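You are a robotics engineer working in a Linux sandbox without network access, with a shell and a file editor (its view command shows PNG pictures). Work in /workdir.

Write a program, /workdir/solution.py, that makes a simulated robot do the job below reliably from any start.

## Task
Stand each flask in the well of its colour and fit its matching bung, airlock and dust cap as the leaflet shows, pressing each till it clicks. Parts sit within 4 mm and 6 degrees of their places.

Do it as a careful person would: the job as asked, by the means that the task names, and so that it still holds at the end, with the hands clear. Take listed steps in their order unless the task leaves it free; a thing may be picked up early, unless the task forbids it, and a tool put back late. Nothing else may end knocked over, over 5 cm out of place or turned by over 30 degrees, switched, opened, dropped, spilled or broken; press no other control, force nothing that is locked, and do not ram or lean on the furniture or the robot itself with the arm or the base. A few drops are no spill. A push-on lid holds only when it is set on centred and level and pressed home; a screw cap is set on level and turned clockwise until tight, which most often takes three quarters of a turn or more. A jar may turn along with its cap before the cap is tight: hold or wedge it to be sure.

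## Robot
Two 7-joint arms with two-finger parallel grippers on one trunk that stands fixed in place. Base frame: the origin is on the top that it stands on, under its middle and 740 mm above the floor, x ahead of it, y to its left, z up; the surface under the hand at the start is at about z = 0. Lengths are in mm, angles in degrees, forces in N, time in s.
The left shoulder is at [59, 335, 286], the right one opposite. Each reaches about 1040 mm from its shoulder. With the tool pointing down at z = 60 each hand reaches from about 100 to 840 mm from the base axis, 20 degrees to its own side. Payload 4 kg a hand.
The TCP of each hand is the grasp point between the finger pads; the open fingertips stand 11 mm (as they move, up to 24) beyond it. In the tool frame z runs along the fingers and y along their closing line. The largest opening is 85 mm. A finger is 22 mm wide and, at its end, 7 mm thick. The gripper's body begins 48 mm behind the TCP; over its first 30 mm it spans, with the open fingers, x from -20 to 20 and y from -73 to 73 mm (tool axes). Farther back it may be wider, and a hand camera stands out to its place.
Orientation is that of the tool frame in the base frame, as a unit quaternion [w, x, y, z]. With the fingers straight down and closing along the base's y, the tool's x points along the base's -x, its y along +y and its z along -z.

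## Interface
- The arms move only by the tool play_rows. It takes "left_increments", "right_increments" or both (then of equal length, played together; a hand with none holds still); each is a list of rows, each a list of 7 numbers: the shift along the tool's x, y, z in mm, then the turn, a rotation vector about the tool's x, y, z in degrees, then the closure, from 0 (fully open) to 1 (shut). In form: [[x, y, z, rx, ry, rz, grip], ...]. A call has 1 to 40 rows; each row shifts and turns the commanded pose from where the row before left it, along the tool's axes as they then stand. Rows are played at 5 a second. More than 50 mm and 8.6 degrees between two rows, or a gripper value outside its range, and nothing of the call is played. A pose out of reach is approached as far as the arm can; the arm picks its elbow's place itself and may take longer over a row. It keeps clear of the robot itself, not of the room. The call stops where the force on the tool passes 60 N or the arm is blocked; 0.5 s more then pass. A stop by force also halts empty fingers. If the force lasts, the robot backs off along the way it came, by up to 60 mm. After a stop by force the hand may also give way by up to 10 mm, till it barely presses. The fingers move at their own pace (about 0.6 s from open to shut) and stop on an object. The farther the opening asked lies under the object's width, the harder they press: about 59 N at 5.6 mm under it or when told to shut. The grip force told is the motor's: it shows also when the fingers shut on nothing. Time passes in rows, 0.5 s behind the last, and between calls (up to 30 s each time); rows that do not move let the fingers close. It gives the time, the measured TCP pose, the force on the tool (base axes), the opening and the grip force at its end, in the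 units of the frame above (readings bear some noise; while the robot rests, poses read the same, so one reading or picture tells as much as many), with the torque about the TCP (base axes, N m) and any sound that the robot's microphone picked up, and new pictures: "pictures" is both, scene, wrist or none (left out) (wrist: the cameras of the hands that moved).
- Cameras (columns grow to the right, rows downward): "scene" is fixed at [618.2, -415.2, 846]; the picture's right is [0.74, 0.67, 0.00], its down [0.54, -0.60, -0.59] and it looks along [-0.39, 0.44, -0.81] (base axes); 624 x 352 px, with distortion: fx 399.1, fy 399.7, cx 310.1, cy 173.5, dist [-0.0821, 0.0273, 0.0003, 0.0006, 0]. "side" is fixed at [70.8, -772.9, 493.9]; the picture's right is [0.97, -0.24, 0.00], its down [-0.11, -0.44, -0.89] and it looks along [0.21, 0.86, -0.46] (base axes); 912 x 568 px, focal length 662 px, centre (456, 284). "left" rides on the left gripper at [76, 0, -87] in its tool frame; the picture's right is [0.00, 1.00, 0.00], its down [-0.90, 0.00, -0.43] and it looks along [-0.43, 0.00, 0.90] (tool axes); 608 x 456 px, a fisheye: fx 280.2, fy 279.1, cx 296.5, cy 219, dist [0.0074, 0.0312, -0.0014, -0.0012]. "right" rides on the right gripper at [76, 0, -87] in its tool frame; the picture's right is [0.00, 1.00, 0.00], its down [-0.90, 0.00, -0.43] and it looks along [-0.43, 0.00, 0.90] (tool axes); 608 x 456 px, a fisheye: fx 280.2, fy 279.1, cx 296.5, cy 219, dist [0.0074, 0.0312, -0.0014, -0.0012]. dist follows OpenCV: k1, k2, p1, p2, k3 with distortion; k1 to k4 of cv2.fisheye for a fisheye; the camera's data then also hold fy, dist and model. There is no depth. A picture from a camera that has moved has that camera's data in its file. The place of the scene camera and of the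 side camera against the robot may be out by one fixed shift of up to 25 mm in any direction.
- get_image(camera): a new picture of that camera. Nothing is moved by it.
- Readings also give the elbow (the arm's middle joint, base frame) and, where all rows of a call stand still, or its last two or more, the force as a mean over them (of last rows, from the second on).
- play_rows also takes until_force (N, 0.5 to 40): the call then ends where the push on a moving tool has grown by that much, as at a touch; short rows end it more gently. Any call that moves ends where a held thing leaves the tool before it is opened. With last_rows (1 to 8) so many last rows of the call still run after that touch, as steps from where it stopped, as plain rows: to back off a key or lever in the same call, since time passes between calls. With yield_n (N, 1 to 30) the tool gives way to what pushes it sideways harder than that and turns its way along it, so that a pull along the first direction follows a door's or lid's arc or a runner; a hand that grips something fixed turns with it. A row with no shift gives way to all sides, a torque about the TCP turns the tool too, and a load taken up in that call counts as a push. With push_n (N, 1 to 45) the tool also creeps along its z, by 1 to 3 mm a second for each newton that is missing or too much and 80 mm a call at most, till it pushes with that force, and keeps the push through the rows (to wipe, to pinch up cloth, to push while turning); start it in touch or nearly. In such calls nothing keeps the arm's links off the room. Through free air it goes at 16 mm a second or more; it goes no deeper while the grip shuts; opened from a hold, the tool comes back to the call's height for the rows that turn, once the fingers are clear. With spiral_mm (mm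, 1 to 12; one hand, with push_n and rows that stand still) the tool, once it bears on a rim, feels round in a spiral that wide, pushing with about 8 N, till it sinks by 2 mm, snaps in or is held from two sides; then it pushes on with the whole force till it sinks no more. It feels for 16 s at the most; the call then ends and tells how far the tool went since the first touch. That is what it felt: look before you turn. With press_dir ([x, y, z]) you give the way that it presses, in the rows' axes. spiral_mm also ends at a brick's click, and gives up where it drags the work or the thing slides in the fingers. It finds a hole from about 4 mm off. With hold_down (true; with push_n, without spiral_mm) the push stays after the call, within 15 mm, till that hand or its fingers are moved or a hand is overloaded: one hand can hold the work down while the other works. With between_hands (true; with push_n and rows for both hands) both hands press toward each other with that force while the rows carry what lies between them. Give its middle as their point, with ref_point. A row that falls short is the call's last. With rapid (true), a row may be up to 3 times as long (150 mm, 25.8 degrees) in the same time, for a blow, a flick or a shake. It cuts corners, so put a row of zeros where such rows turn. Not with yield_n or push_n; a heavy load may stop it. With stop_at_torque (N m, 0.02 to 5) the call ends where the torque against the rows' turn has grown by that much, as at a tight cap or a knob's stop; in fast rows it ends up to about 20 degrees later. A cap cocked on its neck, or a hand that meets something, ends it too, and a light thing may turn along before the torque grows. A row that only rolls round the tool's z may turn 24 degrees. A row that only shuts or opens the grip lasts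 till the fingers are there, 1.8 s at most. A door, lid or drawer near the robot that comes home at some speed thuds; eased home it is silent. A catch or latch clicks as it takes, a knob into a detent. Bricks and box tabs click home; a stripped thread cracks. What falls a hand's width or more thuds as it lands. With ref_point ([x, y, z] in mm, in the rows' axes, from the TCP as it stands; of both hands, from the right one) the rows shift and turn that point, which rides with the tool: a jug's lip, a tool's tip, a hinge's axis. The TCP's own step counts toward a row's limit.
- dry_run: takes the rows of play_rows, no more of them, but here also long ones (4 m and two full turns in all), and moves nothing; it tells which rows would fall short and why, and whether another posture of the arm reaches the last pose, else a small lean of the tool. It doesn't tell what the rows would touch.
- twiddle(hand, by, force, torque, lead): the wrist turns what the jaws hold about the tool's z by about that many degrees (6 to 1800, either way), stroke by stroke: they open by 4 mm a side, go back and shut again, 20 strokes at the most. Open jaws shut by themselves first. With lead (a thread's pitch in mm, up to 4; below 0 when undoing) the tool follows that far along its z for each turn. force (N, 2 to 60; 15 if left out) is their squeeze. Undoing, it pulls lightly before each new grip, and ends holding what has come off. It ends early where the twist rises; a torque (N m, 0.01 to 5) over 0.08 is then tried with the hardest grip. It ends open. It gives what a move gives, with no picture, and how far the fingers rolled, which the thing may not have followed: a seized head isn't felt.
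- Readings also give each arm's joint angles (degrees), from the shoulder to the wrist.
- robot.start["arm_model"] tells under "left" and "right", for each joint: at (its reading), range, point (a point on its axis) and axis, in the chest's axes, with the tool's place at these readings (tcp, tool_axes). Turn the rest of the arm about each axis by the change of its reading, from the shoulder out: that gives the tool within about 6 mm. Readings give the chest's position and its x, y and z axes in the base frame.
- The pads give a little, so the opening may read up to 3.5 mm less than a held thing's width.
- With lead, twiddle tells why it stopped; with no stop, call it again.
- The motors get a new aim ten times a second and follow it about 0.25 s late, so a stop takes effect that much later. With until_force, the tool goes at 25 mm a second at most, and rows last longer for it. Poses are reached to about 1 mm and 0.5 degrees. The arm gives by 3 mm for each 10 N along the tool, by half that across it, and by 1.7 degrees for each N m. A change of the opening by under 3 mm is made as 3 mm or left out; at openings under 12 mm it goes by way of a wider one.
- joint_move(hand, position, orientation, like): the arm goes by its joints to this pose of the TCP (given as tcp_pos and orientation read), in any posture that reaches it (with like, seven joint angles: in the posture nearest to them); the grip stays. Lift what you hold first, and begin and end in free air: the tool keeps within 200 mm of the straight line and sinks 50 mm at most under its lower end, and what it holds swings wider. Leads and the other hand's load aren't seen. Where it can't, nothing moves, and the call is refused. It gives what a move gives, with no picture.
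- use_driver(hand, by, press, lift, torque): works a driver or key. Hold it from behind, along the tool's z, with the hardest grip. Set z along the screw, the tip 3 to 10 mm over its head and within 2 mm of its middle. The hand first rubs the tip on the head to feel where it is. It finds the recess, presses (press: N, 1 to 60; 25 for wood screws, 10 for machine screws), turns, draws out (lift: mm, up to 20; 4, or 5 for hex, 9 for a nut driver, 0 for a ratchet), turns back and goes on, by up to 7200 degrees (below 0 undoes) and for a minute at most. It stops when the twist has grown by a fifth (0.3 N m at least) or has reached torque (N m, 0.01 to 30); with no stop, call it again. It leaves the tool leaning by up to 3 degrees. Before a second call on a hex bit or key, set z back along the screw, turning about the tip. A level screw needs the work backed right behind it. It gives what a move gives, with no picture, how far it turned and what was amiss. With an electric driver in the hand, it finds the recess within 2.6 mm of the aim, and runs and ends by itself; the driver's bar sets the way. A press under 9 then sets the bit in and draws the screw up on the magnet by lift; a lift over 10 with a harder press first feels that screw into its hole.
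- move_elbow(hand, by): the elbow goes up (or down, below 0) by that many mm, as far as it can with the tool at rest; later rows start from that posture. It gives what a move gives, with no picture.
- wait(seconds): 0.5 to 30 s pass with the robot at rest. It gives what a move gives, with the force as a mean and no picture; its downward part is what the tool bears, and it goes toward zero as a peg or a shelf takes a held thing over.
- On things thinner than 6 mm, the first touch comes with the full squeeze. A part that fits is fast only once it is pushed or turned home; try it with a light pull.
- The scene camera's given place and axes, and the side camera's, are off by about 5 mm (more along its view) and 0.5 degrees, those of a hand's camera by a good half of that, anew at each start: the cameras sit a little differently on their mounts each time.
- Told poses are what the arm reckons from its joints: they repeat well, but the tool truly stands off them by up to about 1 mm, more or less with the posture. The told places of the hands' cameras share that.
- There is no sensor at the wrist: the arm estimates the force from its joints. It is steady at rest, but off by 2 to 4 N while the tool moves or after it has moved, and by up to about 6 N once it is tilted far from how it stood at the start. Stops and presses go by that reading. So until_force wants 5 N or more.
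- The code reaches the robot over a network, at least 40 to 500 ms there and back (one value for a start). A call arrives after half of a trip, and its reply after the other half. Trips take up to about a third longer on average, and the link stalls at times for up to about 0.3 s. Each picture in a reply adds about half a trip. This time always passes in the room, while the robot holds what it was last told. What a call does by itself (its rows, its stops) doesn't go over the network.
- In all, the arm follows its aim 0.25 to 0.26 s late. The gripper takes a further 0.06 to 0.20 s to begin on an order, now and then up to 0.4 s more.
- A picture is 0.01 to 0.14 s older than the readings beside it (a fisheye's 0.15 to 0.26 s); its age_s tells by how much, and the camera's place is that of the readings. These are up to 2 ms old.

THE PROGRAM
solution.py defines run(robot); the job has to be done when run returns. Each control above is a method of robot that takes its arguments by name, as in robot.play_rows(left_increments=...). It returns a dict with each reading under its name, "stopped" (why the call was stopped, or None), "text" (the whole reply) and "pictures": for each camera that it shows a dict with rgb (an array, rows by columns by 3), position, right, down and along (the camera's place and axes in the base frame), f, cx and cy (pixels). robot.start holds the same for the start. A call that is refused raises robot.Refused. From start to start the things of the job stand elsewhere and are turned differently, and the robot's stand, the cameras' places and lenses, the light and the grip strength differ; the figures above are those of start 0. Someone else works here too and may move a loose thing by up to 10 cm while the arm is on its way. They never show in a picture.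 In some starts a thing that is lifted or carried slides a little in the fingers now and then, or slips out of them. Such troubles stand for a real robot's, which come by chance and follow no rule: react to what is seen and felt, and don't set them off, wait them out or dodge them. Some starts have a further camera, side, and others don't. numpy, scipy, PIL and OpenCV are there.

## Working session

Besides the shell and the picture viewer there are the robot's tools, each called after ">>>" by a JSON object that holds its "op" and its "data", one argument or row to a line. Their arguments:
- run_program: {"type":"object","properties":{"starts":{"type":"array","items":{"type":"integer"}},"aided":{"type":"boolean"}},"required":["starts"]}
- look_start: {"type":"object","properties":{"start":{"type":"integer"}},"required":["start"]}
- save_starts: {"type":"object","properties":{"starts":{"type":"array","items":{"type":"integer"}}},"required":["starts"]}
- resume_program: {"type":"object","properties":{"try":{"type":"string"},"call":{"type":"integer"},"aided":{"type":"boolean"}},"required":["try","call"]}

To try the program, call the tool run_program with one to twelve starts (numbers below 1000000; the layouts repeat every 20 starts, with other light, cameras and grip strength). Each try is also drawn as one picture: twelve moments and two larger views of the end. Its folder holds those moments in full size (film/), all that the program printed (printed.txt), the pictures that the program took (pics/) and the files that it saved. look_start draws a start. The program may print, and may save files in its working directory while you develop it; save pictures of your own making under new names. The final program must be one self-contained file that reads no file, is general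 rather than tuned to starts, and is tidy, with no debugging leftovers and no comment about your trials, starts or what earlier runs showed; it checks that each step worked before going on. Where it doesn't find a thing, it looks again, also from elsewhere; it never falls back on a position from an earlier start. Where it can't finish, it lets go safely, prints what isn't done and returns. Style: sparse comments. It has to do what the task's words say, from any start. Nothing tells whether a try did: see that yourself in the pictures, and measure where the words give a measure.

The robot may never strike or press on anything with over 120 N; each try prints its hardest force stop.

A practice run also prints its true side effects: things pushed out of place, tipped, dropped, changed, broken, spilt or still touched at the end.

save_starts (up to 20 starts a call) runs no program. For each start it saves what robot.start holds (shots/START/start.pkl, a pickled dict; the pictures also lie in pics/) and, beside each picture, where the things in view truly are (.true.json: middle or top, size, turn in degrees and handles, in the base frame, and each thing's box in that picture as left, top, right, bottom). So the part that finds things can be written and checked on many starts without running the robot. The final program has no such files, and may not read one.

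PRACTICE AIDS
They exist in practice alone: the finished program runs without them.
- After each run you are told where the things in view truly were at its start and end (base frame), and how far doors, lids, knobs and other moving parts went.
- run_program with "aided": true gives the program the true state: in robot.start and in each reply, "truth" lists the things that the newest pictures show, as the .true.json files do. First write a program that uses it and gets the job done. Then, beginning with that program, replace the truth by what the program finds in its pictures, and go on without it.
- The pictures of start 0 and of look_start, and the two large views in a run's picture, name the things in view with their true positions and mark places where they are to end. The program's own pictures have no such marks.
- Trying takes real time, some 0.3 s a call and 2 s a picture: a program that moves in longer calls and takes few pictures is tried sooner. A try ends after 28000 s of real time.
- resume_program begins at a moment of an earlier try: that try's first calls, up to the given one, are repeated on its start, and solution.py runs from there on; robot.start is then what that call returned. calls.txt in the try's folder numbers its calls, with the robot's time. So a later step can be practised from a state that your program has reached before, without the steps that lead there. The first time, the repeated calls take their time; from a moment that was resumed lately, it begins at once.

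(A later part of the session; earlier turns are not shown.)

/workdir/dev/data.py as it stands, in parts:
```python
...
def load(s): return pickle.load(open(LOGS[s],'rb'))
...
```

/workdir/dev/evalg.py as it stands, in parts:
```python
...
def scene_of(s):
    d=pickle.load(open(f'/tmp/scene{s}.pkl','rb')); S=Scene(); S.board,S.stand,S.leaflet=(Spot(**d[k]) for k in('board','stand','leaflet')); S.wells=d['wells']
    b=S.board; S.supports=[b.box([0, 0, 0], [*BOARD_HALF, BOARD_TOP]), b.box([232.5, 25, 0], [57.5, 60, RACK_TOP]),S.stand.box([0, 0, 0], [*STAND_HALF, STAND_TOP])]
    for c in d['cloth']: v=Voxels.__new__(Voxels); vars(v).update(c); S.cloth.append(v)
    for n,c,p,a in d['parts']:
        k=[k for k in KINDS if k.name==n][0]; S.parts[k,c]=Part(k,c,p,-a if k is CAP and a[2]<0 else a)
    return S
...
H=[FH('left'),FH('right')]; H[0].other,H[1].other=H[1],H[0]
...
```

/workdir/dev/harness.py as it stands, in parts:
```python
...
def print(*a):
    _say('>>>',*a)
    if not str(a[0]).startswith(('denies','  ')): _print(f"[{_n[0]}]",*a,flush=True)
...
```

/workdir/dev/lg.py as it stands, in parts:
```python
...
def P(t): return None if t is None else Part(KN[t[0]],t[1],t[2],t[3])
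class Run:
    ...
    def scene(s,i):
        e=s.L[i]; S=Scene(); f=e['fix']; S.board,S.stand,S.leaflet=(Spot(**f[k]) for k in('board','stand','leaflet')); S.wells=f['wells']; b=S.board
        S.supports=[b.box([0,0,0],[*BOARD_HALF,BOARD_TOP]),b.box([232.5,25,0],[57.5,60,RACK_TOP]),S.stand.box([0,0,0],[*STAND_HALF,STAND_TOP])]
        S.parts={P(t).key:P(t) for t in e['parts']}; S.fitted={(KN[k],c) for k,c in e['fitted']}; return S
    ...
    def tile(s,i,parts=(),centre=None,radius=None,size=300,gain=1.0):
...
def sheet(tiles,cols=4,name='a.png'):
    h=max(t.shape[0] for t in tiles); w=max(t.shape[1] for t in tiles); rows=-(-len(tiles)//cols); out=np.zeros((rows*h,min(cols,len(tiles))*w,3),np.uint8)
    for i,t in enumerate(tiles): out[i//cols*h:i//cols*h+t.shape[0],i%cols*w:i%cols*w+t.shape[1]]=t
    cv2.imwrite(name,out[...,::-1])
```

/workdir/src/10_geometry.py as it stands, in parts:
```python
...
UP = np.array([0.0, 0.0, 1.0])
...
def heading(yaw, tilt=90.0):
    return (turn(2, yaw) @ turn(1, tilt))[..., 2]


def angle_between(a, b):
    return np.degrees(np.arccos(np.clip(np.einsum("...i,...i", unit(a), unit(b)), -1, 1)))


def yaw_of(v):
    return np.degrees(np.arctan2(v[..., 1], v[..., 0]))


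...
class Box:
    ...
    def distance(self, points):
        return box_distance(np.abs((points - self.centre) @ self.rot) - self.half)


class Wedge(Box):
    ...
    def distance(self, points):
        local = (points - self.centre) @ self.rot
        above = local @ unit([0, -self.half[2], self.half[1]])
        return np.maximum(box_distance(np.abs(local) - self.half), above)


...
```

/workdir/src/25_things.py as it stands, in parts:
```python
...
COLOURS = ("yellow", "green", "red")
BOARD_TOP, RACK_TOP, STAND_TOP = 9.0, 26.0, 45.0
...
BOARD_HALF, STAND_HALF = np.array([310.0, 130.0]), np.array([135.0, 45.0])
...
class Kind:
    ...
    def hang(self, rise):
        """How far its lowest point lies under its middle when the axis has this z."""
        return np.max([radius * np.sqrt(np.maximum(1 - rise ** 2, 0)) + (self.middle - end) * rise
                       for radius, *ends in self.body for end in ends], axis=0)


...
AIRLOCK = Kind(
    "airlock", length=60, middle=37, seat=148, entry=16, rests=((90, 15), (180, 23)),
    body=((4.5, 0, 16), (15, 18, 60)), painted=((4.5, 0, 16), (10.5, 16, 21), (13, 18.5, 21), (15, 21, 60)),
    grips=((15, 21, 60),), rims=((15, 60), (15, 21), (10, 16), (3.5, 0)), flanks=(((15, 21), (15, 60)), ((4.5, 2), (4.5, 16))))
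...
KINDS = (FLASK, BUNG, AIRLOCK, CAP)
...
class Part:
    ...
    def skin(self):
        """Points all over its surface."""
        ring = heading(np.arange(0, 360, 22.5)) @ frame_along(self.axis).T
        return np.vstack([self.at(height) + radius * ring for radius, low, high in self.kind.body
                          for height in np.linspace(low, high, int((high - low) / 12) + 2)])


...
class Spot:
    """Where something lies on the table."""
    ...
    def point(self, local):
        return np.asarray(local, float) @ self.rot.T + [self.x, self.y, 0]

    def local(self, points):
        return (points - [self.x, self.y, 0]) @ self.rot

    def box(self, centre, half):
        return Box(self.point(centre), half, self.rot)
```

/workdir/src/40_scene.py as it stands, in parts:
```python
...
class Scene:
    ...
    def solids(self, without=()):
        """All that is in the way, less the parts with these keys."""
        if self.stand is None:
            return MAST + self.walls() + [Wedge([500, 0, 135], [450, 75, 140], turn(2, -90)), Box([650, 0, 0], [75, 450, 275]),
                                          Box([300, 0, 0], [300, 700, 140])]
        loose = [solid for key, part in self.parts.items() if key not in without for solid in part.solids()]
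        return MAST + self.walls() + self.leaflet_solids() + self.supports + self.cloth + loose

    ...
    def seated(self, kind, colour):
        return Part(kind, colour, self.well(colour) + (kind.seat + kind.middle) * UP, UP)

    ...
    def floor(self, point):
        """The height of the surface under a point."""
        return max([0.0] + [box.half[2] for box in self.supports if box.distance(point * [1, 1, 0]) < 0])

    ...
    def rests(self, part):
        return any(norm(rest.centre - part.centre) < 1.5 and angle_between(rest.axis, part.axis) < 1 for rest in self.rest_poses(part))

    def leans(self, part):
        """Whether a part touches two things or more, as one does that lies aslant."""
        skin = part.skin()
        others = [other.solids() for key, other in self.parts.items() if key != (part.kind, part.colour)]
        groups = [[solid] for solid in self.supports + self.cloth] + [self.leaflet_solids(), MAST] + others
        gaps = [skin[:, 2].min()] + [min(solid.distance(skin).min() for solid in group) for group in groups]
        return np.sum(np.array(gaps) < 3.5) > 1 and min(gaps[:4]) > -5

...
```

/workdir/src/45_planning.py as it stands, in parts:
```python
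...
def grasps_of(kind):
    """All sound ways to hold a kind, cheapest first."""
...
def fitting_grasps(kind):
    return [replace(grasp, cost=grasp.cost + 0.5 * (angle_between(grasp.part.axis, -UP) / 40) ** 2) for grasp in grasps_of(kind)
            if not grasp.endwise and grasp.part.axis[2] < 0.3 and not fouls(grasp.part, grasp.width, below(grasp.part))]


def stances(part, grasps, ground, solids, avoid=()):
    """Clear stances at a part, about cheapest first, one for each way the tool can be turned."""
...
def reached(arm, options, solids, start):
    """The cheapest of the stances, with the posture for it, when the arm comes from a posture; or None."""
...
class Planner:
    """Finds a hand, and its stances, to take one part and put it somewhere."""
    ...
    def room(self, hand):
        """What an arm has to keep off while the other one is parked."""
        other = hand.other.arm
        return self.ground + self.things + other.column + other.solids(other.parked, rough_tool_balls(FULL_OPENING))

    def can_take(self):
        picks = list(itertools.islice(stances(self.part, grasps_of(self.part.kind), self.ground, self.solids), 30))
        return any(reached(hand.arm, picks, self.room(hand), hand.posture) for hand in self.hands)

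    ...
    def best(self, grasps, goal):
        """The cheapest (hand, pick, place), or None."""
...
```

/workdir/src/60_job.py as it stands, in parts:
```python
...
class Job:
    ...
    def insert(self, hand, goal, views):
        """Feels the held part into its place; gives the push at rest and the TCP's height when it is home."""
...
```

```bash
cd /workdir && cat src/20_robot_model.py && grep -n "no way" -B3 -A3 runs/021_start57/dbg.txt | head -60; ls runs/021_start57
```

```text
# ---------------------------------------------------------------- the robot's body

PAD_LENGTH, PAD_HALF_WIDTH, FULL_OPENING = 37.5, 11.0, 85.0
CAMERA_IN_TOOL = np.array([76.0, 0.0, -87.0])
MAST = [
    Cylinder([0, 0, 0], [0, 0, 46], 47),
    Box([0, 0, 62], [42, 32, 18]),
    Box([-5, 0, 93], [80, 25, 13]),
    Cylinder([-5, 0, 90], [-260, 0, 900], 27),
]


def fingertip_reach(opening):
    """How far the fingertips stand beyond the TCP."""
    return np.sqrt(57.5 ** 2 - (np.asarray(opening) / 2 - 5.7) ** 2) - 33.0


def finger_balls(opening):
    """Both fingers with their links, as balls (x, y, z, radius) in the tool frame."""
    face, tip = opening / 2, fingertip_reach(opening)
    balls = []
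    for x in (-10, -3.5, 3.5, 10):
        balls += [(x, face + 1, tip - z, 1) for z in (1, 7, 14, 21, 28, 36)] + [(x, face + 6, tip - z, 1) for z in (1, 7)]
    balls += [(x, face + 10.5, tip - z, 3) for x in (-5, 0, 5) for z in (9, 15, 21, 27, 34)]
    knuckle, root = np.array([face + 26, tip - 51]), np.array([55 + 7 * min(1, opening / 60), -63.5 - 0.28 * opening])
    for x in (-6.5, 6.5):
        balls += [(x, face + 9, tip - 42, 7), (x, face + 17, tip - 48, 7)]
        balls += [(x, *(knuckle + share * (root - knuckle)), 7.5) for share in (0, 0.25, 0.5, 0.75, 1)]
    for x, share in itertools.product((-12, 12), (0.0, 0.3, 0.6)):
        balls.append((x, face + 7 + share * (6 - face), tip - 45 - share * (tip + 32), 7.5))
    balls = np.array(balls, float)
    return np.vstack([balls, balls * [1, -1, 1, 1]])


BODY_BALLS = np.array(
    [(0, y, -64, 18) for y in (-20, 0, 20)] + [(0, y, -84, 21) for y in (-24, 0, 24)]
    + [(20 * np.cos(a), 20 * np.sin(a), -111, 19) for a in np.arange(8) * np.pi / 4]
    + [(0, 0, z, 41) for z in (-135, -165, -195, -225)] + [(0, 0, -265, 52), (0, 0, -310, 60)]
    + [(-44, y, z, 15) for y in (-7, 7) for z in (-89, -109)]
    + [(82, 0, -97, 21), (54, 0, -113, 12)] + [(x, y, -151, 20) for x, y in ((66, -30), (66, 0), (66, 30), (44, -22), (44, 22))],
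    float)


@functools.lru_cache(64)
def tool_balls(opening):
    return np.vstack([finger_balls(opening), BODY_BALLS])


def rough_tool_balls(opening):
    tip = fingertip_reach(opening)
    finger = [(opening / 2 + 5, tip - 9, 15), (opening / 2 + 6, tip - 28, 15), (opening / 2 + 17, tip - 50, 22), (50, -72, 27)]
    return np.vstack([BODY_BALLS, [(0, side * y, z, radius) for side in (-1, 1) for y, z, radius in finger]])


def placed(balls, position, rot):
    """Centres of balls that ride with poses (...,), as (..., n, 3)."""
    return position[..., None, :] + balls[:, :3] @ transposed(rot)


class Arm:
    """Kinematics of one arm. A posture is seven joint angles; the third one picks the elbow's place."""

    LINK_RADII = np.array([56, 54, 54, 58, 68, 52, 48, 48], float)

    def __init__(self, model, chest):
        points = np.vstack([model["point"], model["tcp"]]) + chest
        axes = unit(model["axis"])
        for i, angle in enumerate(model["at"]):
            back = rotvec(-np.radians(angle) * axes[i])
            points[i + 1:] = points[i] + (points[i + 1:] - points[i]) @ back.T
            axes[i + 1:] = axes[i + 1:] @ back.T
        self.sign = np.sign(axes[:, 1] + axes[:, 2])
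        self.low, self.high = np.array(model["range"]).T
        self.shoulder = np.array([*points[0, :2], points[1, 2]])
        self.upper = np.array([0, points[2, 1] - points[0, 1], points[3, 2] - points[1, 2]])
        self.fore = np.array([0, points[4, 1] - points[2, 1], points[5, 2] - points[3, 2]])
        self.hand = points[7, 2] - points[5, 2]
        self.side = np.sign(self.shoulder[1])
        self.parked = np.array([20 * self.side * self.sign[0], -25, 0, 70, 0, 100, 0])
        self.random = np.random.default_rng(0)
        foot = self.shoulder * [1, 1, 0]
        self.column = [Cylinder(foot, foot + 240 * UP, 47.5), Balls(self.shoulder[None], np.array([70.0]))]

    def forward(self, posture):
        """TCP, tool axes, elbow and wrist."""
        q = np.moveaxis(np.asarray(posture) * self.sign, -1, 0)
        rot = turn(2, q[0]) @ turn(1, q[1])
        elbow = self.shoulder + apply(rot, self.upper)
        rot = rot @ turn(2, q[2]) @ turn(1, q[3])
        wrist = elbow + apply(rot, self.fore)
        rot = rot @ turn(2, q[4]) @ turn(1, q[5]) @ turn(2, q[6] + 180)
        return wrist + self.hand * rot[..., 2], rot, elbow, wrist

    def inverse(self, position, rot, swivel, flip):
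        """Postures with the elbow up; flip (+1 or -1) is the side to which the wrist bends. NaN out of reach."""
        goal = position - self.hand * rot[..., 2] - self.shoulder
        q3 = np.radians(swivel * self.sign[2])
        (_, o1, l1), (_, o2, l2) = self.upper, self.fore
        a, b = 2 * l1 * l2, 2 * o1 * l2 * np.sin(q3)
        c = norm(goal) ** 2 - o1 ** 2 - o2 ** 2 - l1 ** 2 - l2 ** 2 - 2 * o1 * o2 * np.cos(q3)
        with np.errstate(invalid="ignore"):
            q3, q4 = np.broadcast_arrays(np.degrees(q3), np.degrees(np.arctan2(b, a) + np.arccos(c / np.hypot(a, b))))
            bend = turn(2, q3) @ turn(1, q4)
            v = self.upper + apply(bend, self.fore)
            ahead = np.sqrt(goal[..., 0] ** 2 + goal[..., 1] ** 2 - v[..., 1] ** 2)
        q1 = np.degrees(np.arctan2(goal[..., 1], goal[..., 0]) - np.arctan2(v[..., 1], ahead))
        q2 = np.degrees(np.arctan2(ahead, goal[..., 2]) - np.arctan2(v[..., 0], v[..., 2]))
        w = transposed(turn(2, q1) @ turn(1, q2) @ bend) @ rot
        q5 = np.degrees(np.arctan2(flip * w[..., 1, 2], flip * w[..., 0, 2]))
        q6 = flip * np.degrees(np.arccos(np.clip(w[..., 2, 2], -1, 1)))
        q7 = np.degrees(np.arctan2(flip * w[..., 2, 1], -flip * w[..., 2, 0])) - 180
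        posture = np.stack(np.broadcast_arrays(q1, q2, q3, q4, q5, q6, q7), -1) * self.sign
        return (posture + 180) % 360 - 180

    def slack(self, posture):
        """How far a posture is from the nearest joint's end."""
        return np.nan_to_num(np.minimum(posture - self.low, self.high - posture).min(-1), nan=-999)

    def link_centres(self, elbow, wrist):
        upper = [self.shoulder + s * (elbow - self.shoulder) for s in (0.25, 0.45, 0.65, 0.83, 1.0)]
        return np.stack(upper + [elbow + s * (wrist - elbow) for s in (0.28, 0.52, 0.76)], -2)

    def solids(self, posture, balls, margin=0.0):
        """The arm, and the balls that ride with its tool."""
        position, rot, elbow, wrist = self.forward(posture)
        return [Balls(self.link_centres(elbow, wrist), self.LINK_RADII + margin), Balls(placed(balls, position, rot), balls[:, 3] + margin)]

    def gap(self, posture, solids, balls):
        """Least gap of the arm, and of the balls that ride with its tool, to the solids and to the arm itself."""
        position, rot, elbow, wrist = self.forward(posture)
        tool, links = placed(balls, position, rot), self.link_centres(elbow, wrist)
        to_upper_arm = norm(tool[..., None, :] - links[..., None, :4, :]) - self.LINK_RADII[:4] - balls[:, 3:]
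        return np.min([clearance(solids + self.column, tool, balls[:, 3]),
                       clearance(solids, links, self.LINK_RADII) - 10,
                       to_upper_arm.min((-1, -2))], axis=0)

    def postures(self, position, rot):
        """All tried ways to reach poses (...,), as (..., ways, 7)."""
        swivel, flip = grid(np.arange(-75, 76, 15), (1, -1)).T
        return self.inverse(position[..., None, :], rot[..., None, :, :], swivel, flip)

    def strain(self, posture):
        """A cost for awkward postures: near a joint's end, with a straight wrist or elbow, or with the elbow far out."""
        slack = self.slack(posture)
        cost = np.maximum(25 - slack, 0) * 3 + np.maximum(25 - np.abs(posture[..., 5]), 0) * 2 + np.abs(posture[..., 2]) * 0.3
        return np.where(slack > 5, cost + np.maximum(75 - posture[..., 3], 0), np.inf)

    def shifted(self, posture, shifts):
        position, rot = self.forward(posture)[:2]
        return self.inverse(position + shifts, rot, posture[2], np.sign(posture[5]))

    def route(self, start, goal, solids, balls, margin=14.0):
        """Postures to pass on a clear way from start to goal, or None."""
        ends = self.gap(np.array([start, goal]), solids, balls)

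        def clear(a, b):
            steps = np.linspace(a, b, int(np.abs(b - a).max() / 2) + 2)
            near_ends = [gap - 1 + 0.4 * np.abs(steps - end).max(-1) for gap, end in zip(ends, (start, goal))]
            needed = np.minimum(np.minimum(*near_ends), margin)
            return all((self.gap(steps[part], solids, balls) >= needed[part]).all()
                       for part in (slice(None, 0, -5), slice(None)))

        def exits(end):
            return [[end]] + [[end, q] for q in self.shifted(end, np.outer((60, 130, 220), UP))
                              if self.slack(q) > 3 and np.abs(q - end).max() < 70 and clear(end, q)]

        def duration(path):
            return sum(np.abs(b - a).max() + 15 for a, b in zip(path, path[1:]))

        if clear(start, goal):
            return [goal]
        trees = exits(start), exits(goal)
        for out, back in sorted(itertools.product(*trees), key=lambda pair: duration(pair[0] + pair[1][::-1]))[1:]:
            if clear(out[-1], back[-1]):
                return out[1:] + back[::-1]
        path = self.join(trees, clear)
        if path is None:
            return None
        short, last = [], 0
        while last < len(path) - 1:
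            last = next(i for i in range(len(path) - 1, last, -1) if i == last + 1 or clear(path[last], path[i]))
            short.append(path[last])
        return short

    def join(self, trees, clear):
        """Grows two trees of paths at random till they meet; gives the path from root to root, or None."""
        roots = np.array([tree[0][0] for tree in trees] + [[*self.parked[:4], *trees[0][0][0][4:]]])
        spread, weights = np.array([35, 15, 30, 20, 50, 50, 40]), np.array([1, 1.2, 0.6, 1, 0.4, 0.5, 0.2])
        low, high = np.maximum(roots.min(0) - spread, self.low + 8), np.minimum(roots.max(0) + spread, self.high - 8)

        def nearest(tree, posture):
            return tree[norm((np.array([path[-1] for path in tree]) - posture) * weights).argmin()]

        for count in range(1500):
            grown, other = trees[count % 2], trees[1 - count % 2]
            aim = self.random.uniform(low, high)
            path = nearest(grown, aim)
            step = path[-1] + (aim - path[-1]) * min(1, self.random.uniform(8, 45) / norm((aim - path[-1]) * weights))
            if clear(path[-1], step):
                grown.append(path + [step])
                mate = nearest(other, step)
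                if clear(step, mate[-1]):
                    return mate + grown[-1][::-1] if count % 2 else grown[-1] + mate[::-1]
        return None


185-[386 752s] >>>    seed yellow [ 385. -142.   24.] [('airlock', 0.79)] airlock 0.56
186-[386 752s] >>>    seed 0.57
187-[386 752s] inspect yellow airlock #88 [ 392.9 -142.5   24.1] t90 err [0.9 0.5 0.1] t90
188:[386 752s] >>> there is no way to take the yellow airlock; looking again
189-[395 775s]     posture off [ 30.   2.  -1. 131.  87.   5.  83.] [ 41.   2.  10. 132.  87.   5.  84.]
190-[397 778s] >>>    seed yellow [350. 102. 191.] [('airlock', 0.0)] airlock 0.0
191-[397 778s] >>>        airlock [(90, 164, 0.83, 0.5), (90, -17, 0.74, 0.39), (92, 164, 0.83, 0.39), (98, -12, 0.75, 0.37)]
--
196-[406 805s] >>>    seed yellow [ 386. -141.   24.] [('airlock', 0.82)] airlock 0.55
197-[406 805s] >>>    seed 0.55
198-[406 805s] inspect yellow airlock #95 [ 392.7 -142.7   24. ] t90 err [0.7 0.3 0. ] t90
199:[406 805s] >>> there is no way to take the yellow airlock; looking again
200-[420 842s] >>>    seed yellow [350. 102. 191.] [('airlock', 0.0)] airlock 0.0
201-[420 842s] >>>        airlock [(90, 165, 0.8, 0.48), (90, -15, 0.71, 0.38), (91, 165, 0.8, 0.36), (86, -15, 0.71, 0.29)]
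202-[420 842s] >>>    seed yellow [ 400. -146.   23.] [('airlock', 0.78)] airlock 0.55
--
206-[427 860s] >>>    seed yellow [ 386. -141.   24.] [('airlock', 0.82)] airlock 0.57
207-[427 860s] >>>    seed 0.57
208-[427 860s] inspect yellow airlock #102 [ 392.5 -143.    23.9] t90 err [ 0.5 -0.  -0.1] t90
209:[427 860s] >>> there is no way to take the yellow airlock; looking again
210-[437 887s] >>>    seed yellow [350. 102. 191.] [('airlock', 0.0)] airlock 0.0
211-[437 887s] >>>        airlock [(90, 165, 0.83, 0.49), (90, -16, 0.72, 0.37), (91, 165, 0.83, 0.37), (98, -13, 0.73, 0.36)]
212-[437 887s] >>>    seed yellow [ 394. -140.   15.] [('airlock', 0.8)] airlock 0.58
--
216-[443 902s] >>>    seed yellow [ 386. -142.   24.] [('airlock', 0.81)] airlock 0.54
217-[443 902s] >>>    seed 0.54
218-[443 902s] inspect yellow airlock #109 [ 392.7 -142.6   23.9] t90 err [ 0.7  0.4 -0.1] t90
219:[443 902s] >>> there is no way to take the yellow airlock; looking again
220-[452 924s]     posture off [ 30.   2.  -1. 131.  88.   5.  83.] [ 40.   2.  10. 132.  86.   4.  85.]
221-[454 928s] >>>    seed yellow [350. 102. 191.] [('airlock', 0.0)] airlock 0.0
222-[454 928s] >>>        airlock [(90, 164, 0.84, 0.5), (90, -17, 0.74, 0.39), (91, 164, 0.83, 0.38), (99, -15, 0.75, 0.36)]
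--
228-[464 957s] >>>    seed yellow [ 386. -141.   24.] [('airlock', 0.82)] airlock 0.54
229-[464 957s] >>>    seed 0.55
230-[464 957s] inspect yellow airlock #116 [ 392.6 -142.7   24. ] t90 err [ 0.6  0.3 -0. ] t90
231:[464 957s] >>> there is no way to take the yellow airlock; looking again
232-[473 981s] >>>    seed yellow [350. 102. 191.] [('airlock', 0.0)] airlock 0.0
233-[473 981s] >>>        airlock [(90, 165, 0.82, 0.48), (90, -16, 0.72, 0.38), (92, 164, 0.82, 0.37), (99, -12, 0.72, 0.35)]
234-[473 981s] >>>    seed yellow [ 394. -146.   31.] [('airlock', 0.8)] airlock 0.57
--
238-[479 996s] >>>    seed yellow [ 386. -141.   24.] [('airlock', 0.82)] airlock 0.56
239-[479 996s] >>>    seed 0.56
240-[479 996s] inspect yellow airlock #123 [ 392.9 -142.7   24. ] t90 err [ 0.9  0.3 -0. ] t90
241:[479 996s] >>> there is no way to take the yellow airlock; looking again
242-[490 1027s] >>>    seed yellow [350. 102. 191.] [('airlock', 0.0)] airlock 0.0
243-[490 1027s] >>>        airlock [(90, 165, 0.81, 0.48), (90, -16, 0.74, 0.38), (92, 164, 0.82, 0.37), (86, -16, 0.75, 0.29)]
244-[490 1027s] >>>    seed yellow [ 400. -146.   23.] [('airlock', 0.79)] airlock 0.57
--
248-[497 1043s] >>>    seed yellow [ 386. -141.   24.] [('airlock', 0.82)] airlock 0.56
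249-[497 1043s] >>>    seed 0.56
250-[497 1043s] inspect yellow airlock #130 [ 392.8 -142.7   23.9] t90 err [ 0.8  0.3 -0.1] t90
251:[497 1043s] >>> there is no way to take the yellow airlock; looking again
252-[506 1067s]     posture off [ 30.   2.  -1. 131.  87.   5.  83.] [ 40.   2.   9. 132.  87.   5.  83.]
253-[508 1071s] >>>    seed yellow [350. 102. 191.] [('airlock', 0.0)] airlock 0.0
254-[508 1071s] >>>        airlock [(90, 165, 0.82, 0.48), (90, -16, 0.72, 0.37), (92, 164, 0.82, 0.38), (100, -14, 0.73, 0.34)]
--
259-[519 1100s] >>>    seed yellow [ 386. -141.   24.] [('airlock', 0.82)] airlock 0.55
260-[519 1100s] >>>    seed 0.55
261-[519 1100s] inspect yellow airlock #137 [ 392.5 -142.3   24. ] t90 err [0.5 0.7 0. ] t90
262:[519 1100s] >>> there is no way to take the yellow airlock; looking again
calls.txt
dbg.txt
film
film.png
log.pkl
pics
printed.txt
solution.py
```

```bash
cd /workdir && cat > dev/t.py <<'E'
from lg import *
R=Run('021_start57')
S=R.scene(88)
for p in S.parts.values(): print(p, p.centre.round(), p.axis.round(2), p.key in S.fitted)
print(S.stand,S.board,S.leaflet)
sheet([R.tile(i,size=456) for i in (86,87,88,95)],2)
E
OMP_NUM_THREADS=1 python3 dev/t.py; ls shots | head -50; ls shots/17 shots/37/pics
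```

```text
yellow airlock [ 385. -142.   24.] [-0.96  0.27  0.  ] False
yellow dust cap [ 117. -172.    7.] [0. 0. 1.] False
green dust cap [ 179. -228.   12.] [-0.31  0.01  0.95] False
red dust cap [107. -67.   7.] [0. 0. 1.] False
red flask [351. -74.  72.] [0. 0. 1.] True
green flask [350.  14.  72.] [0. 0. 1.] True
yellow flask [350. 102.  72.] [0. 0. 1.] True
red bung [351. -74. 152.] [0. 0. 1.] True
green bung [350.  14. 152.] [0. 0. 1.] True
yellow bung [350. 102. 152.] [0. 0. 1.] True
green airlock [350.  14. 185.] [0. 0. 1.] True
red airlock [351. -74. 185.] [0. 0. 1.] True
Spot(x=np.float64(350.22061718977216), y=np.float64(13.593168162176287), yaw=np.float64(270.4050389034901)) Spot(x=np.float64(316.25), y=np.float64(13.5), yaw=np.float64(-89.71875)) Spot(x=np.float64(522.0), y=np.float64(-58.65625), yaw=np.float64(-90.0625))
0
1
10
11
12
13
14
15
16
17
18
19
2
3
4
5
6
7
8
9
shots/17:
pics
start.pklls: cannot access 'shots/37/pics': No such file or directory
```

View /workdir/a.png

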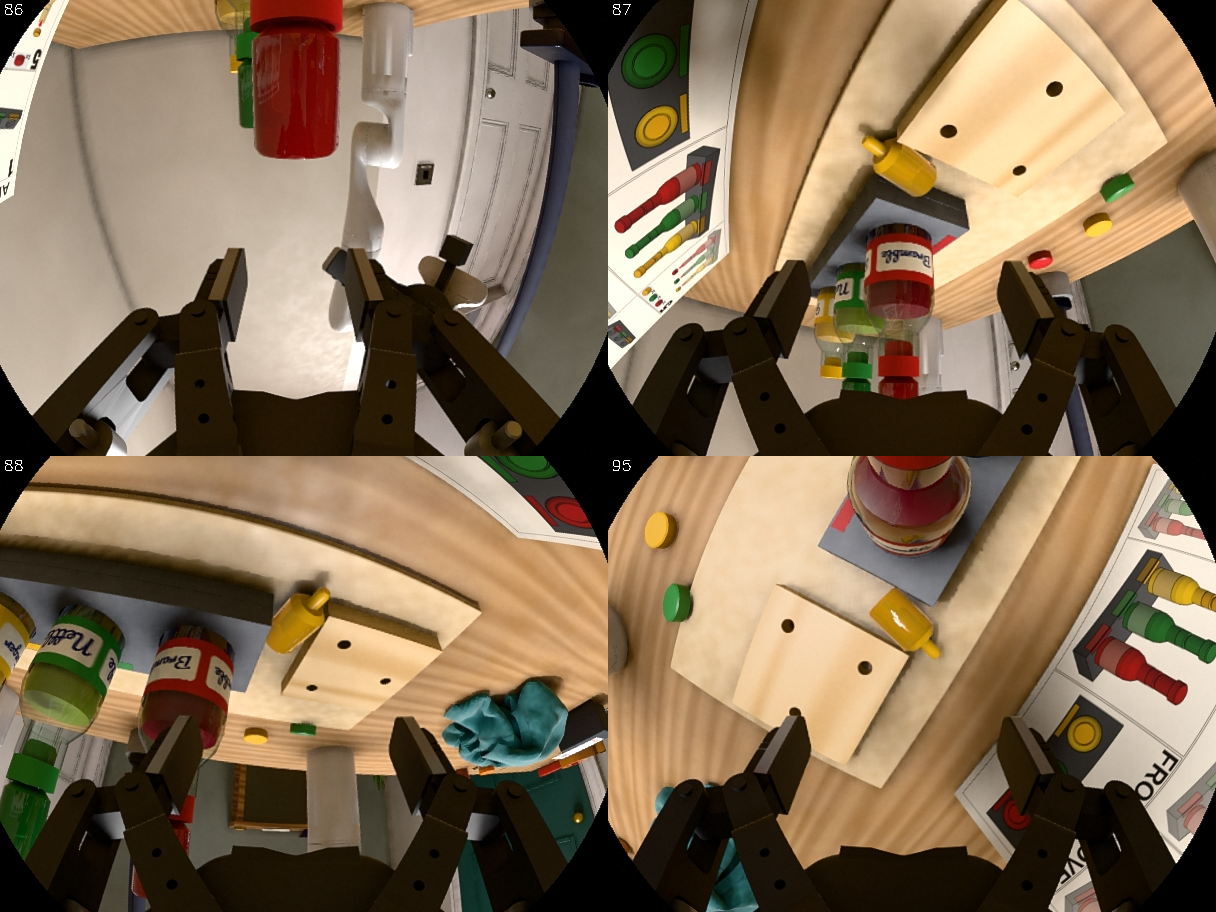

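```bash
cd /workdir && cat dev/evalg.py; cat dev/data.py | head -40; python3 - <<'E'
import json,glob
for s in range(20):
    T={}
    for f in glob.glob(f'/workdir/shots/{s}/pics/*.true.json'):
        d=json.load(open(f))
        d=d if isinstance(d,list) else d.get('things',d)
        for a in d: T[(a['name'],tuple(a.get('centre',a.get('top',[]))))]=a
    if s==0: print(list(T.values())[:3])
E
```

```text
import sys; sys.path.insert(0,'dev')
from evalp import *
def scene_of(s):
    d=pickle.load(open(f'/tmp/scene{s}.pkl','rb')); S=Scene(); S.board,S.stand,S.leaflet=(Spot(**d[k]) for k in('board','stand','leaflet')); S.wells=d['wells']
    b=S.board; S.supports=[b.box([0, 0, 0], [*BOARD_HALF, BOARD_TOP]), b.box([232.5, 25, 0], [57.5, 60, RACK_TOP]),S.stand.box([0, 0, 0], [*STAND_HALF, STAND_TOP])]
    for c in d['cloth']: v=Voxels.__new__(Voxels); vars(v).update(c); S.cloth.append(v)
    for n,c,p,a in d['parts']:
        k=[k for k in KINDS if k.name==n][0]; S.parts[k,c]=Part(k,c,p,-a if k is CAP and a[2]<0 else a)
    return S
class FH:
    def __init__(s,n): s.name=n; s.arm=ARMS[n]; s.posture=s.arm.parked
H=[FH('left'),FH('right')]; H[0].other,H[1].other=H[1],H[0]
def show(plan):
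    h,a,b=plan; g=a.grasp.part
    con=max(pad_contact(g,d)[0] for d in g.kind.grips if abs(2*d[0]-a.grasp.width)<.1) if not a.grasp.endwise else 0
    return f"{h.name[0]} w{a.grasp.width:.0f} slant {np.degrees(np.arctan2(g.axis[0],-g.axis[2])):.0f} con {con} open+{(a.opening-a.grasp.width)/2:.0f}/{(b.opening-a.grasp.width)/2:.0f} tilt {angle_between(a.rot[:,2],-UP):.0f}/{angle_between(b.rot[:,2],-UP):.0f} cost {a.grasp.cost:.1f} {a.cost:.1f} {b.cost:.1f} q {np.round(a.posture).astype(int)} {np.round(b.posture).astype(int)}"
if __name__=='__main__':
    t=time.time(); print([(len(grasps_of(k)),len(fitting_grasps(k))) for k in KINDS],time.time()-t, ARMS['left'].forward(ARMS['left'].parked)[::2])
    for s in [int(a) for a in sys.argv[1:] if a.isdigit()] or range(20,40):
        S=scene_of(s); print('==',s)
        for k in KINDS:
            todo=sorted(COLOURS,key=lambda c:S.parts[k,c].axis[2])
            while todo:
                for c in todo:
                    t=time.time(); P=Planner(S,S.parts[k,c],H); plan=None if P.buried() else P.best(fitting_grasps(k),S.seated(k,c))
                    if plan is None or DEBUG or S.parts[k,c].axis[2]<.99 and k is not AIRLOCK or plan[1].cost+plan[2].cost>19 or time.time()-t>4: print('  ',str(P.part).ljust(15),np.round(P.part.centre).astype(int),'t%.0f'%angle_between(P.part.axis,UP),show(plan) if plan else 'NONE buried=%s'%P.buried(),'%.1fs'%(time.time()-t),flush=True)
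                    if plan: break
                todo.remove(c); S.parts[k,c]=S.seated(k,c)
import pickle,glob,json,sys,numpy as np
sys.path.insert(0,'/workdir')
LOGS={int(p.split('start')[1].split('/')[0]):p for d in('007','008','009','014','015') for p in glob.glob(f'/workdir/runs/{d}_start*/log.pkl')}
def load(s): return pickle.load(open(LOGS[s],'rb'))
def things(log):
    out=[]
    for e in log:
        for a in e['truth'] or []:
            if not any(a['name']==b['name'] and np.linalg.norm(np.subtract(a.get('centre',[0]*3),b.get('centre',[0]*3)))<4 for b in out): out.append(a)
    return out
[{'name': 'slate flask stand', 'centre': [367.0, 50.0, 27.0], 'size': [270.0, 90.0, 36.0], 'yaw': 88.0, 'tilt': 0, 'foot_top_z': [9.0, 45.0], 'box': [92, 70, 303, 164]}, {'name': 'ginger flask', 'centre': [424.0, 335.0, 70.0], 'size': [58.0, 58.0, 122.0], 'yaw': 53.0, 'tilt': 0, 'foot_top_z': [9.0, 131.0], 'box': [386, 136, 458, 198]}, {'name': 'nettle flask', 'centre': [260.0, 230.0, 70.0], 'size': [58.0, 58.0, 122.0], 'yaw': 38.0, 'tilt': 0, 'foot_top_z': [9.0, 131.0], 'box': [312, -15, 380, 56]}]
```

```bash
cd /workdir && ls /tmp/scene*.pkl | wc -l && cat > dev/t.py <<'E'
import sys; sys.path.insert(0,'dev')
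from evalg import *
im=np.full((4*330,5*380,3),255,np.uint8)
for n,s in enumerate(range(20,40)):
    S=scene_of(s); ox,oy=n%5*380,n//5*330
    def px(p): p=np.atleast_2d(p); return np.int32(np.column_stack([ox+190-p[:,1]*.33,oy+260-p[:,0]*.33]))
    for b in S.supports:
        c=b.centre+np.array([(1,1,0),(1,-1,0),(-1,-1,0),(-1,1,0)])*b.half@b.rot.T; cv2.polylines(im,[px(c)],True,(90,90,90),1)
    cv2.polylines(im,[px(S.leaflet.point([(-210,0,0),(210,0,0),(210,140,0),(-210,140,0)]))],True,(200,100,0),1)
    for y in(-335,0,335): cv2.circle(im,tuple(px([59*(y!=0),y,0])[0]),15,(0,0,0),1)
    for p in S.parts.values():
        col=dict(red=(0,0,220),green=(0,160,0),yellow=(0,190,220))[p.colour]
        cv2.fillConvexPoly(im,cv2.convexHull(px(p.skin())),col)
    cv2.putText(im,str(s),(ox+5,oy+20),0,0.6,(0,0,0),1)
cv2.imwrite('a.png',im)
E
OMP_NUM_THREADS=1 python3 dev/t.py
```

```text
20
```

View /workdir/a.png

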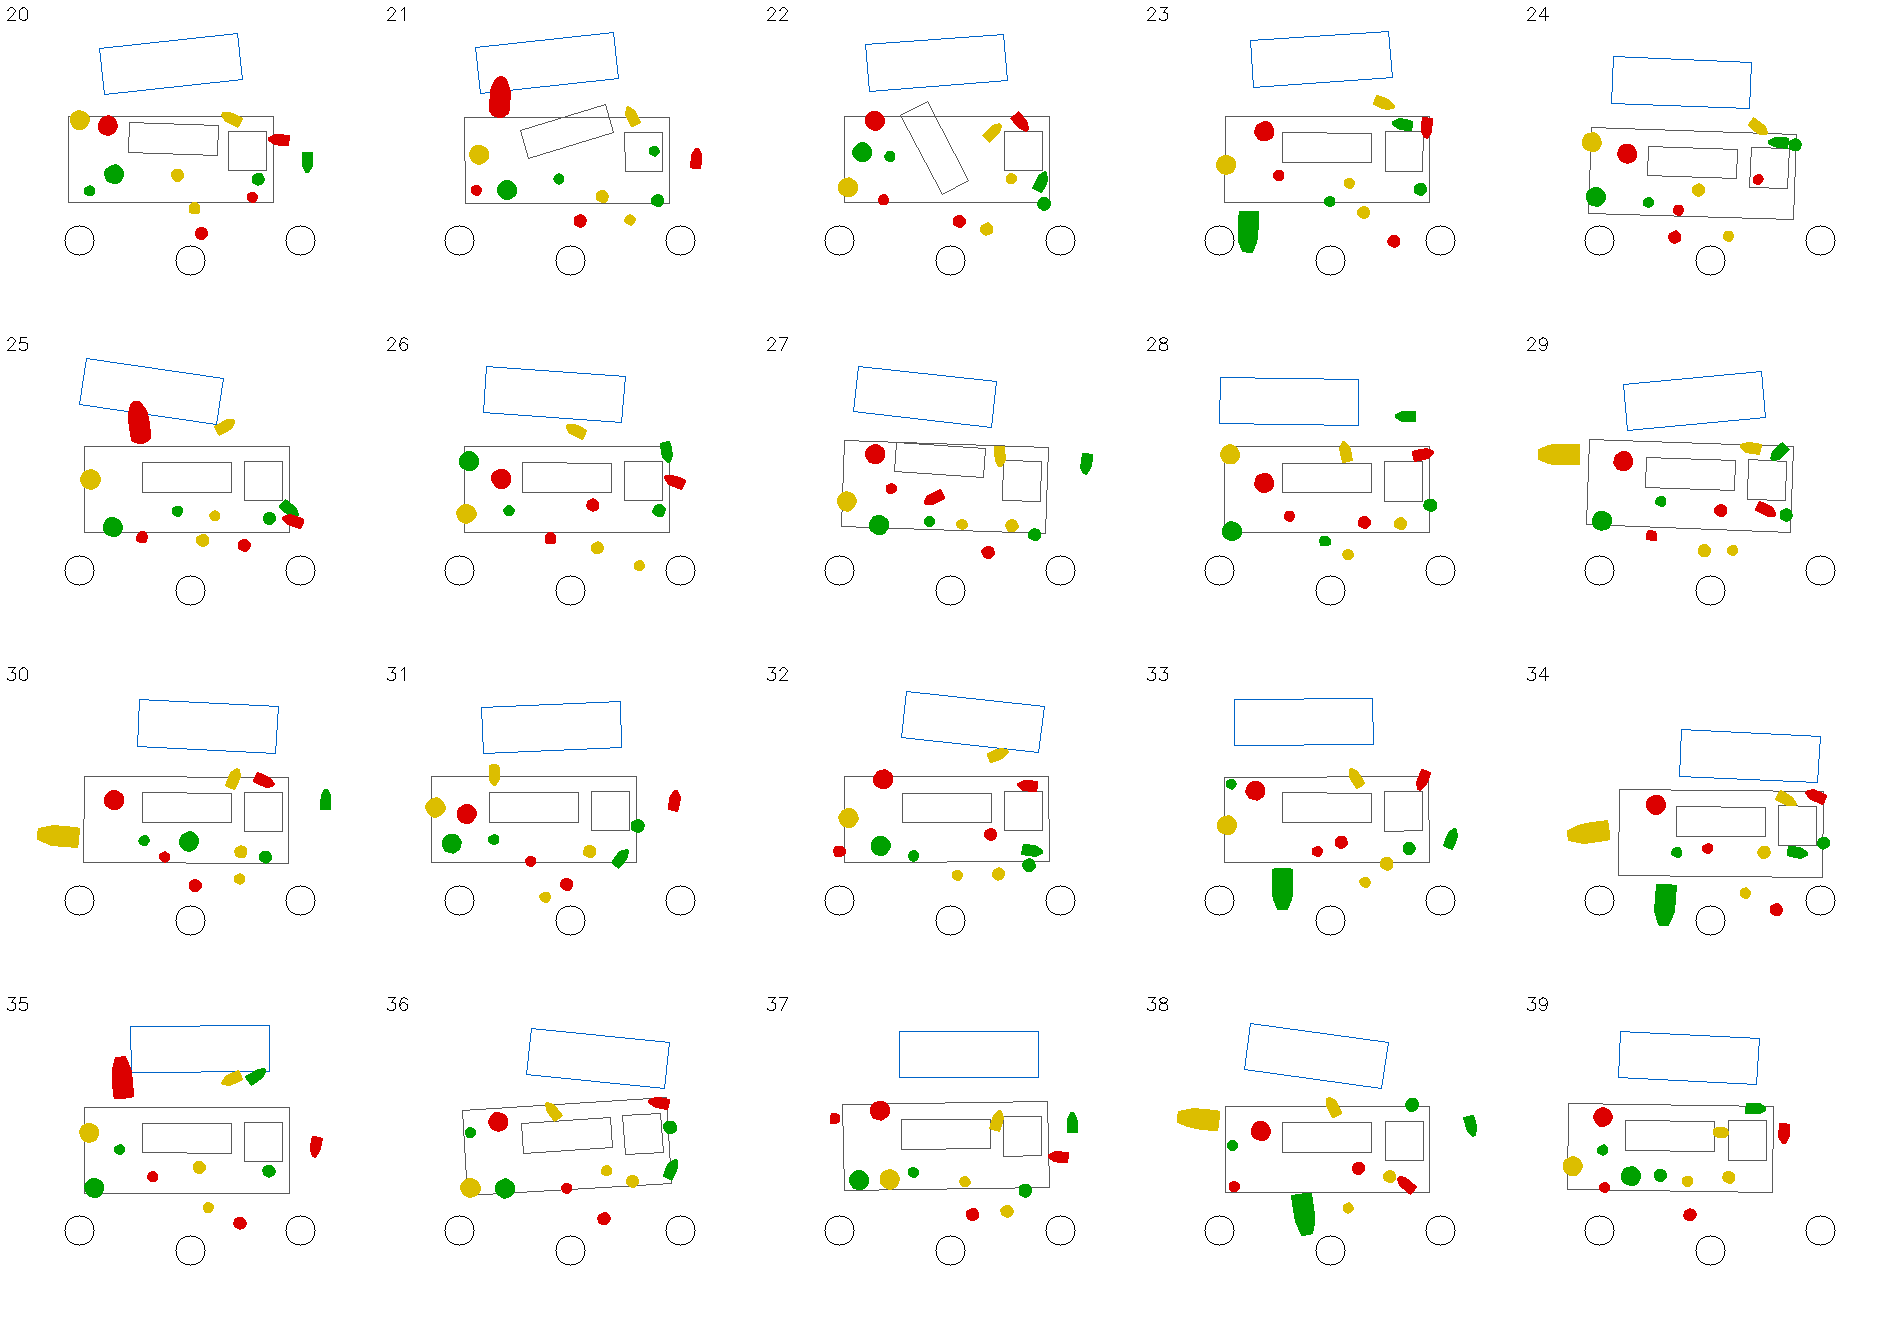

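```bash
cd /workdir && cat > dev/cover.py <<'E'
"""share of random tight poses that can be taken: cover.py kindindex count [gap]"""
import sys; sys.path.insert(0,'dev')
from evalg import *
def poses(kind,n,seed=0,gap=False):
    rnd=np.random.default_rng(seed); out=[]
    while len(out)<n:
        S=scene_of(int(rnd.choice([20,22,23,25,26,27,28,30,31,33,35,36,37,39]))); S.parts={}
        for k in KINDS[:KINDS.index(kind)+1]:
            for c in COLOURS:
                if (k,c)!=(kind,'yellow'): S.parts[k,c]=S.seated(k,c); S.fitted.add((k,c))
        sol=S.solids()
        for _ in range(200):
            xy=S.board.point([rnd.uniform(130,200),rnd.uniform(-50,110),0]) if gap else S.board.point([rnd.uniform(-340,400),rnd.uniform(-300,260),0])
            tilt,h=kind.rests[rnd.integers(len(kind.rests))]
            if tilt==180 : continue
            p=Part(kind,'yellow',xy+(S.floor(xy)+h)*UP,heading(rnd.uniform(0,360),tilt))
            if S.floor(xy)>30: continue
            if rnd.random()<.4:
                p=replace(p,axis=heading(rnd.uniform(0,360),np.clip(tilt+rnd.normal()*20,0,180)))
                p=replace(p,centre=xy+(S.floor(xy)+kind.hang(p.axis[2]))*UP)
                if not S.leans(p): continue
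            sk=p.skin(); d=[s.distance(sk).min() for s in sol+H[0].arm.column+H[1].arm.column]
            d2=[x for x,s in zip(d,sol+H[0].arm.column+H[1].arm.column) if s is not S.supports[0]]
            if min(d)>-0.7 and min(d2)<20 and S.floor(xy)<20:
                S.parts[p.key]=p; out.append((S,p)); break
    return out
if __name__=='__main__':
    kind=KINDS[int(sys.argv[1])]; res=collections.Counter()
    for i,(S,p) in enumerate(poses(kind,int(sys.argv[2]),gap='gap' in sys.argv)):
        t=time.time(); P=Planner(S,p,H); plan=P.best(fitting_grasps(kind),S.seated(*p.key)); r='direct' if plan else 'move' if P.can_take() else 'NONE'
        res[r]+=1
        if r=='NONE': print(i,r,S.board.local(p.centre).round(),p.centre.round(),'yaw %.0f tilt %.0f'%(yaw_of(p.axis),angle_between(p.axis,UP)),'%.1fs'%(time.time()-t),flush=True)
    print(kind.name,dict(res))
E
export OMP_NUM_THREADS=1; head -20 dev/evalp.py; (time python3 dev/cover.py 2 40 gap) > /tmp/c1.txt 2>&1 & (time python3 dev/cover.py 2 60) > /tmp/c2.txt 2>&1; wait; cat /tmp/c1.txt /tmp/c2.txt
```

```text
import sys,glob,time; sys.path.insert(0,'dev')
from data import *
DEBUG='-v' in sys.argv
exec(''.join(open(f).read() for f in sorted(glob.glob('src/[1234]*.py'))))
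ST=pickle.load(open('shots/0/start.pkl','rb')); ARMS={n:Arm(ST['arm_model'][n],np.array(ST['chest position'])) for n in('left','right')}
def views_of(L):
    C={'left':Camera(),'right':Camera()}; V=[]
    for e in L:
        o='left' if e['cam']=='right' else 'right'
        V.append(View(C[e['cam']],e['pic'],ARMS['left'].column+ARMS['right'].column+ARMS[o].solids(np.array(e['r'][o+'_joint angles']),rough_tool_balls(85)),[]))
    return C,V
def compare(p,T):
    c=p.at(p.kind.length/2); t=min([a for a in T if a['name'].endswith(p.kind.name)],key=lambda a:norm(c-a['centre']))
    return c-t['centre'],angle_between(p.axis,UP),t
if __name__=='__main__':
    for s in [int(a) for a in sys.argv[1:] if a.isdigit()] or sorted(LOGS):
        L=load(s); T=things(L); C,V=views_of(L); S=Scene(); t0=time.time(); ok=S.find_fixtures(V); t1=time.time()
        g=lambda n:[a for a in T if a['name'].endswith(n)][0]
        def d(sp,n,off=0): a=g(n); return np.round([*(sp.point([0,off,0])[:2]-a['centre'][:2]),(sp.yaw-a['yaw']+180)%360-180],1)
        print(s,ok,np.round(S.scores,2),end=' ')
7 NONE [153.  41.  30.] [ 346. -145.   30.] yaw 169 tilt 69 9.1s
airlock {'direct': 36, 'move': 3, 'NONE': 1}

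real	1m24.762s
user	1m23.054s
sys	0m0.363s
airlock {'direct': 54, 'move': 6}

real	1m25.297s
user	1m22.768s
sys	0m0.514s
```

```bash
cd /workdir && cat > dev/t.py <<'E'
import sys; sys.path.insert(0,'dev')
from evalg import *
import lg
R=lg.Run('021_start57')
for i in (88,95,102):
    s0=R.scene(i); S=Scene(); S.board,S.stand,S.leaflet=(Spot(**vars(x)) for x in (s0.board,s0.stand,s0.leaflet)); S.wells=s0.wells; b=S.board
    S.supports=[b.box([0, 0, 0], [*BOARD_HALF, BOARD_TOP]), b.box([232.5, 25, 0], [57.5, 60, RACK_TOP]),S.stand.box([0, 0, 0], [*STAND_HALF, STAND_TOP])]
    KN={k.name:k for k in KINDS}
    for p in s0.parts.values(): q=Part(KN[p.kind.name],p.colour,p.centre,p.axis); S.parts[q.key]=q
    p=S.parts[AIRLOCK,'yellow']; P=Planner(S,p,H)
    print(p.centre,p.axis,[round(s.distance(p.skin()).min(),1) for s in S.supports])
    st=list(stances(p,grasps_of(AIRLOCK),P.ground,P.solids))
    for s in st[:8]: print(s.grasp.width,s.grasp.part.centre.round(),s.grasp.part.axis.round(2),round(s.cost,1),s.opening,s.rot[:,2].round(2),[reached(h.arm,[s],P.room(h),h.posture) is not None for h in H])
E
OMP_NUM_THREADS=1 python3 dev/t.py
```

```text
[ 385.38602889 -142.00148243   23.82848764] [-9.62925593e-01  2.69767125e-01  6.77183531e-09] [np.float64(-0.2), np.float64(-0.5), np.float64(0.1)]
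[ 385.94150544 -141.26528937   23.87877155] [-9.62665939e-01  2.70692240e-01 -3.14869054e-08] [np.float64(-0.1), np.float64(0.2), np.float64(-0.7)]
[ 385.73714058 -141.40072867   24.00268006] [-9.64445393e-01  2.64282207e-01 -2.25302493e-08] [np.float64(0.0), np.float64(0.2), np.float64(-0.4)]
```

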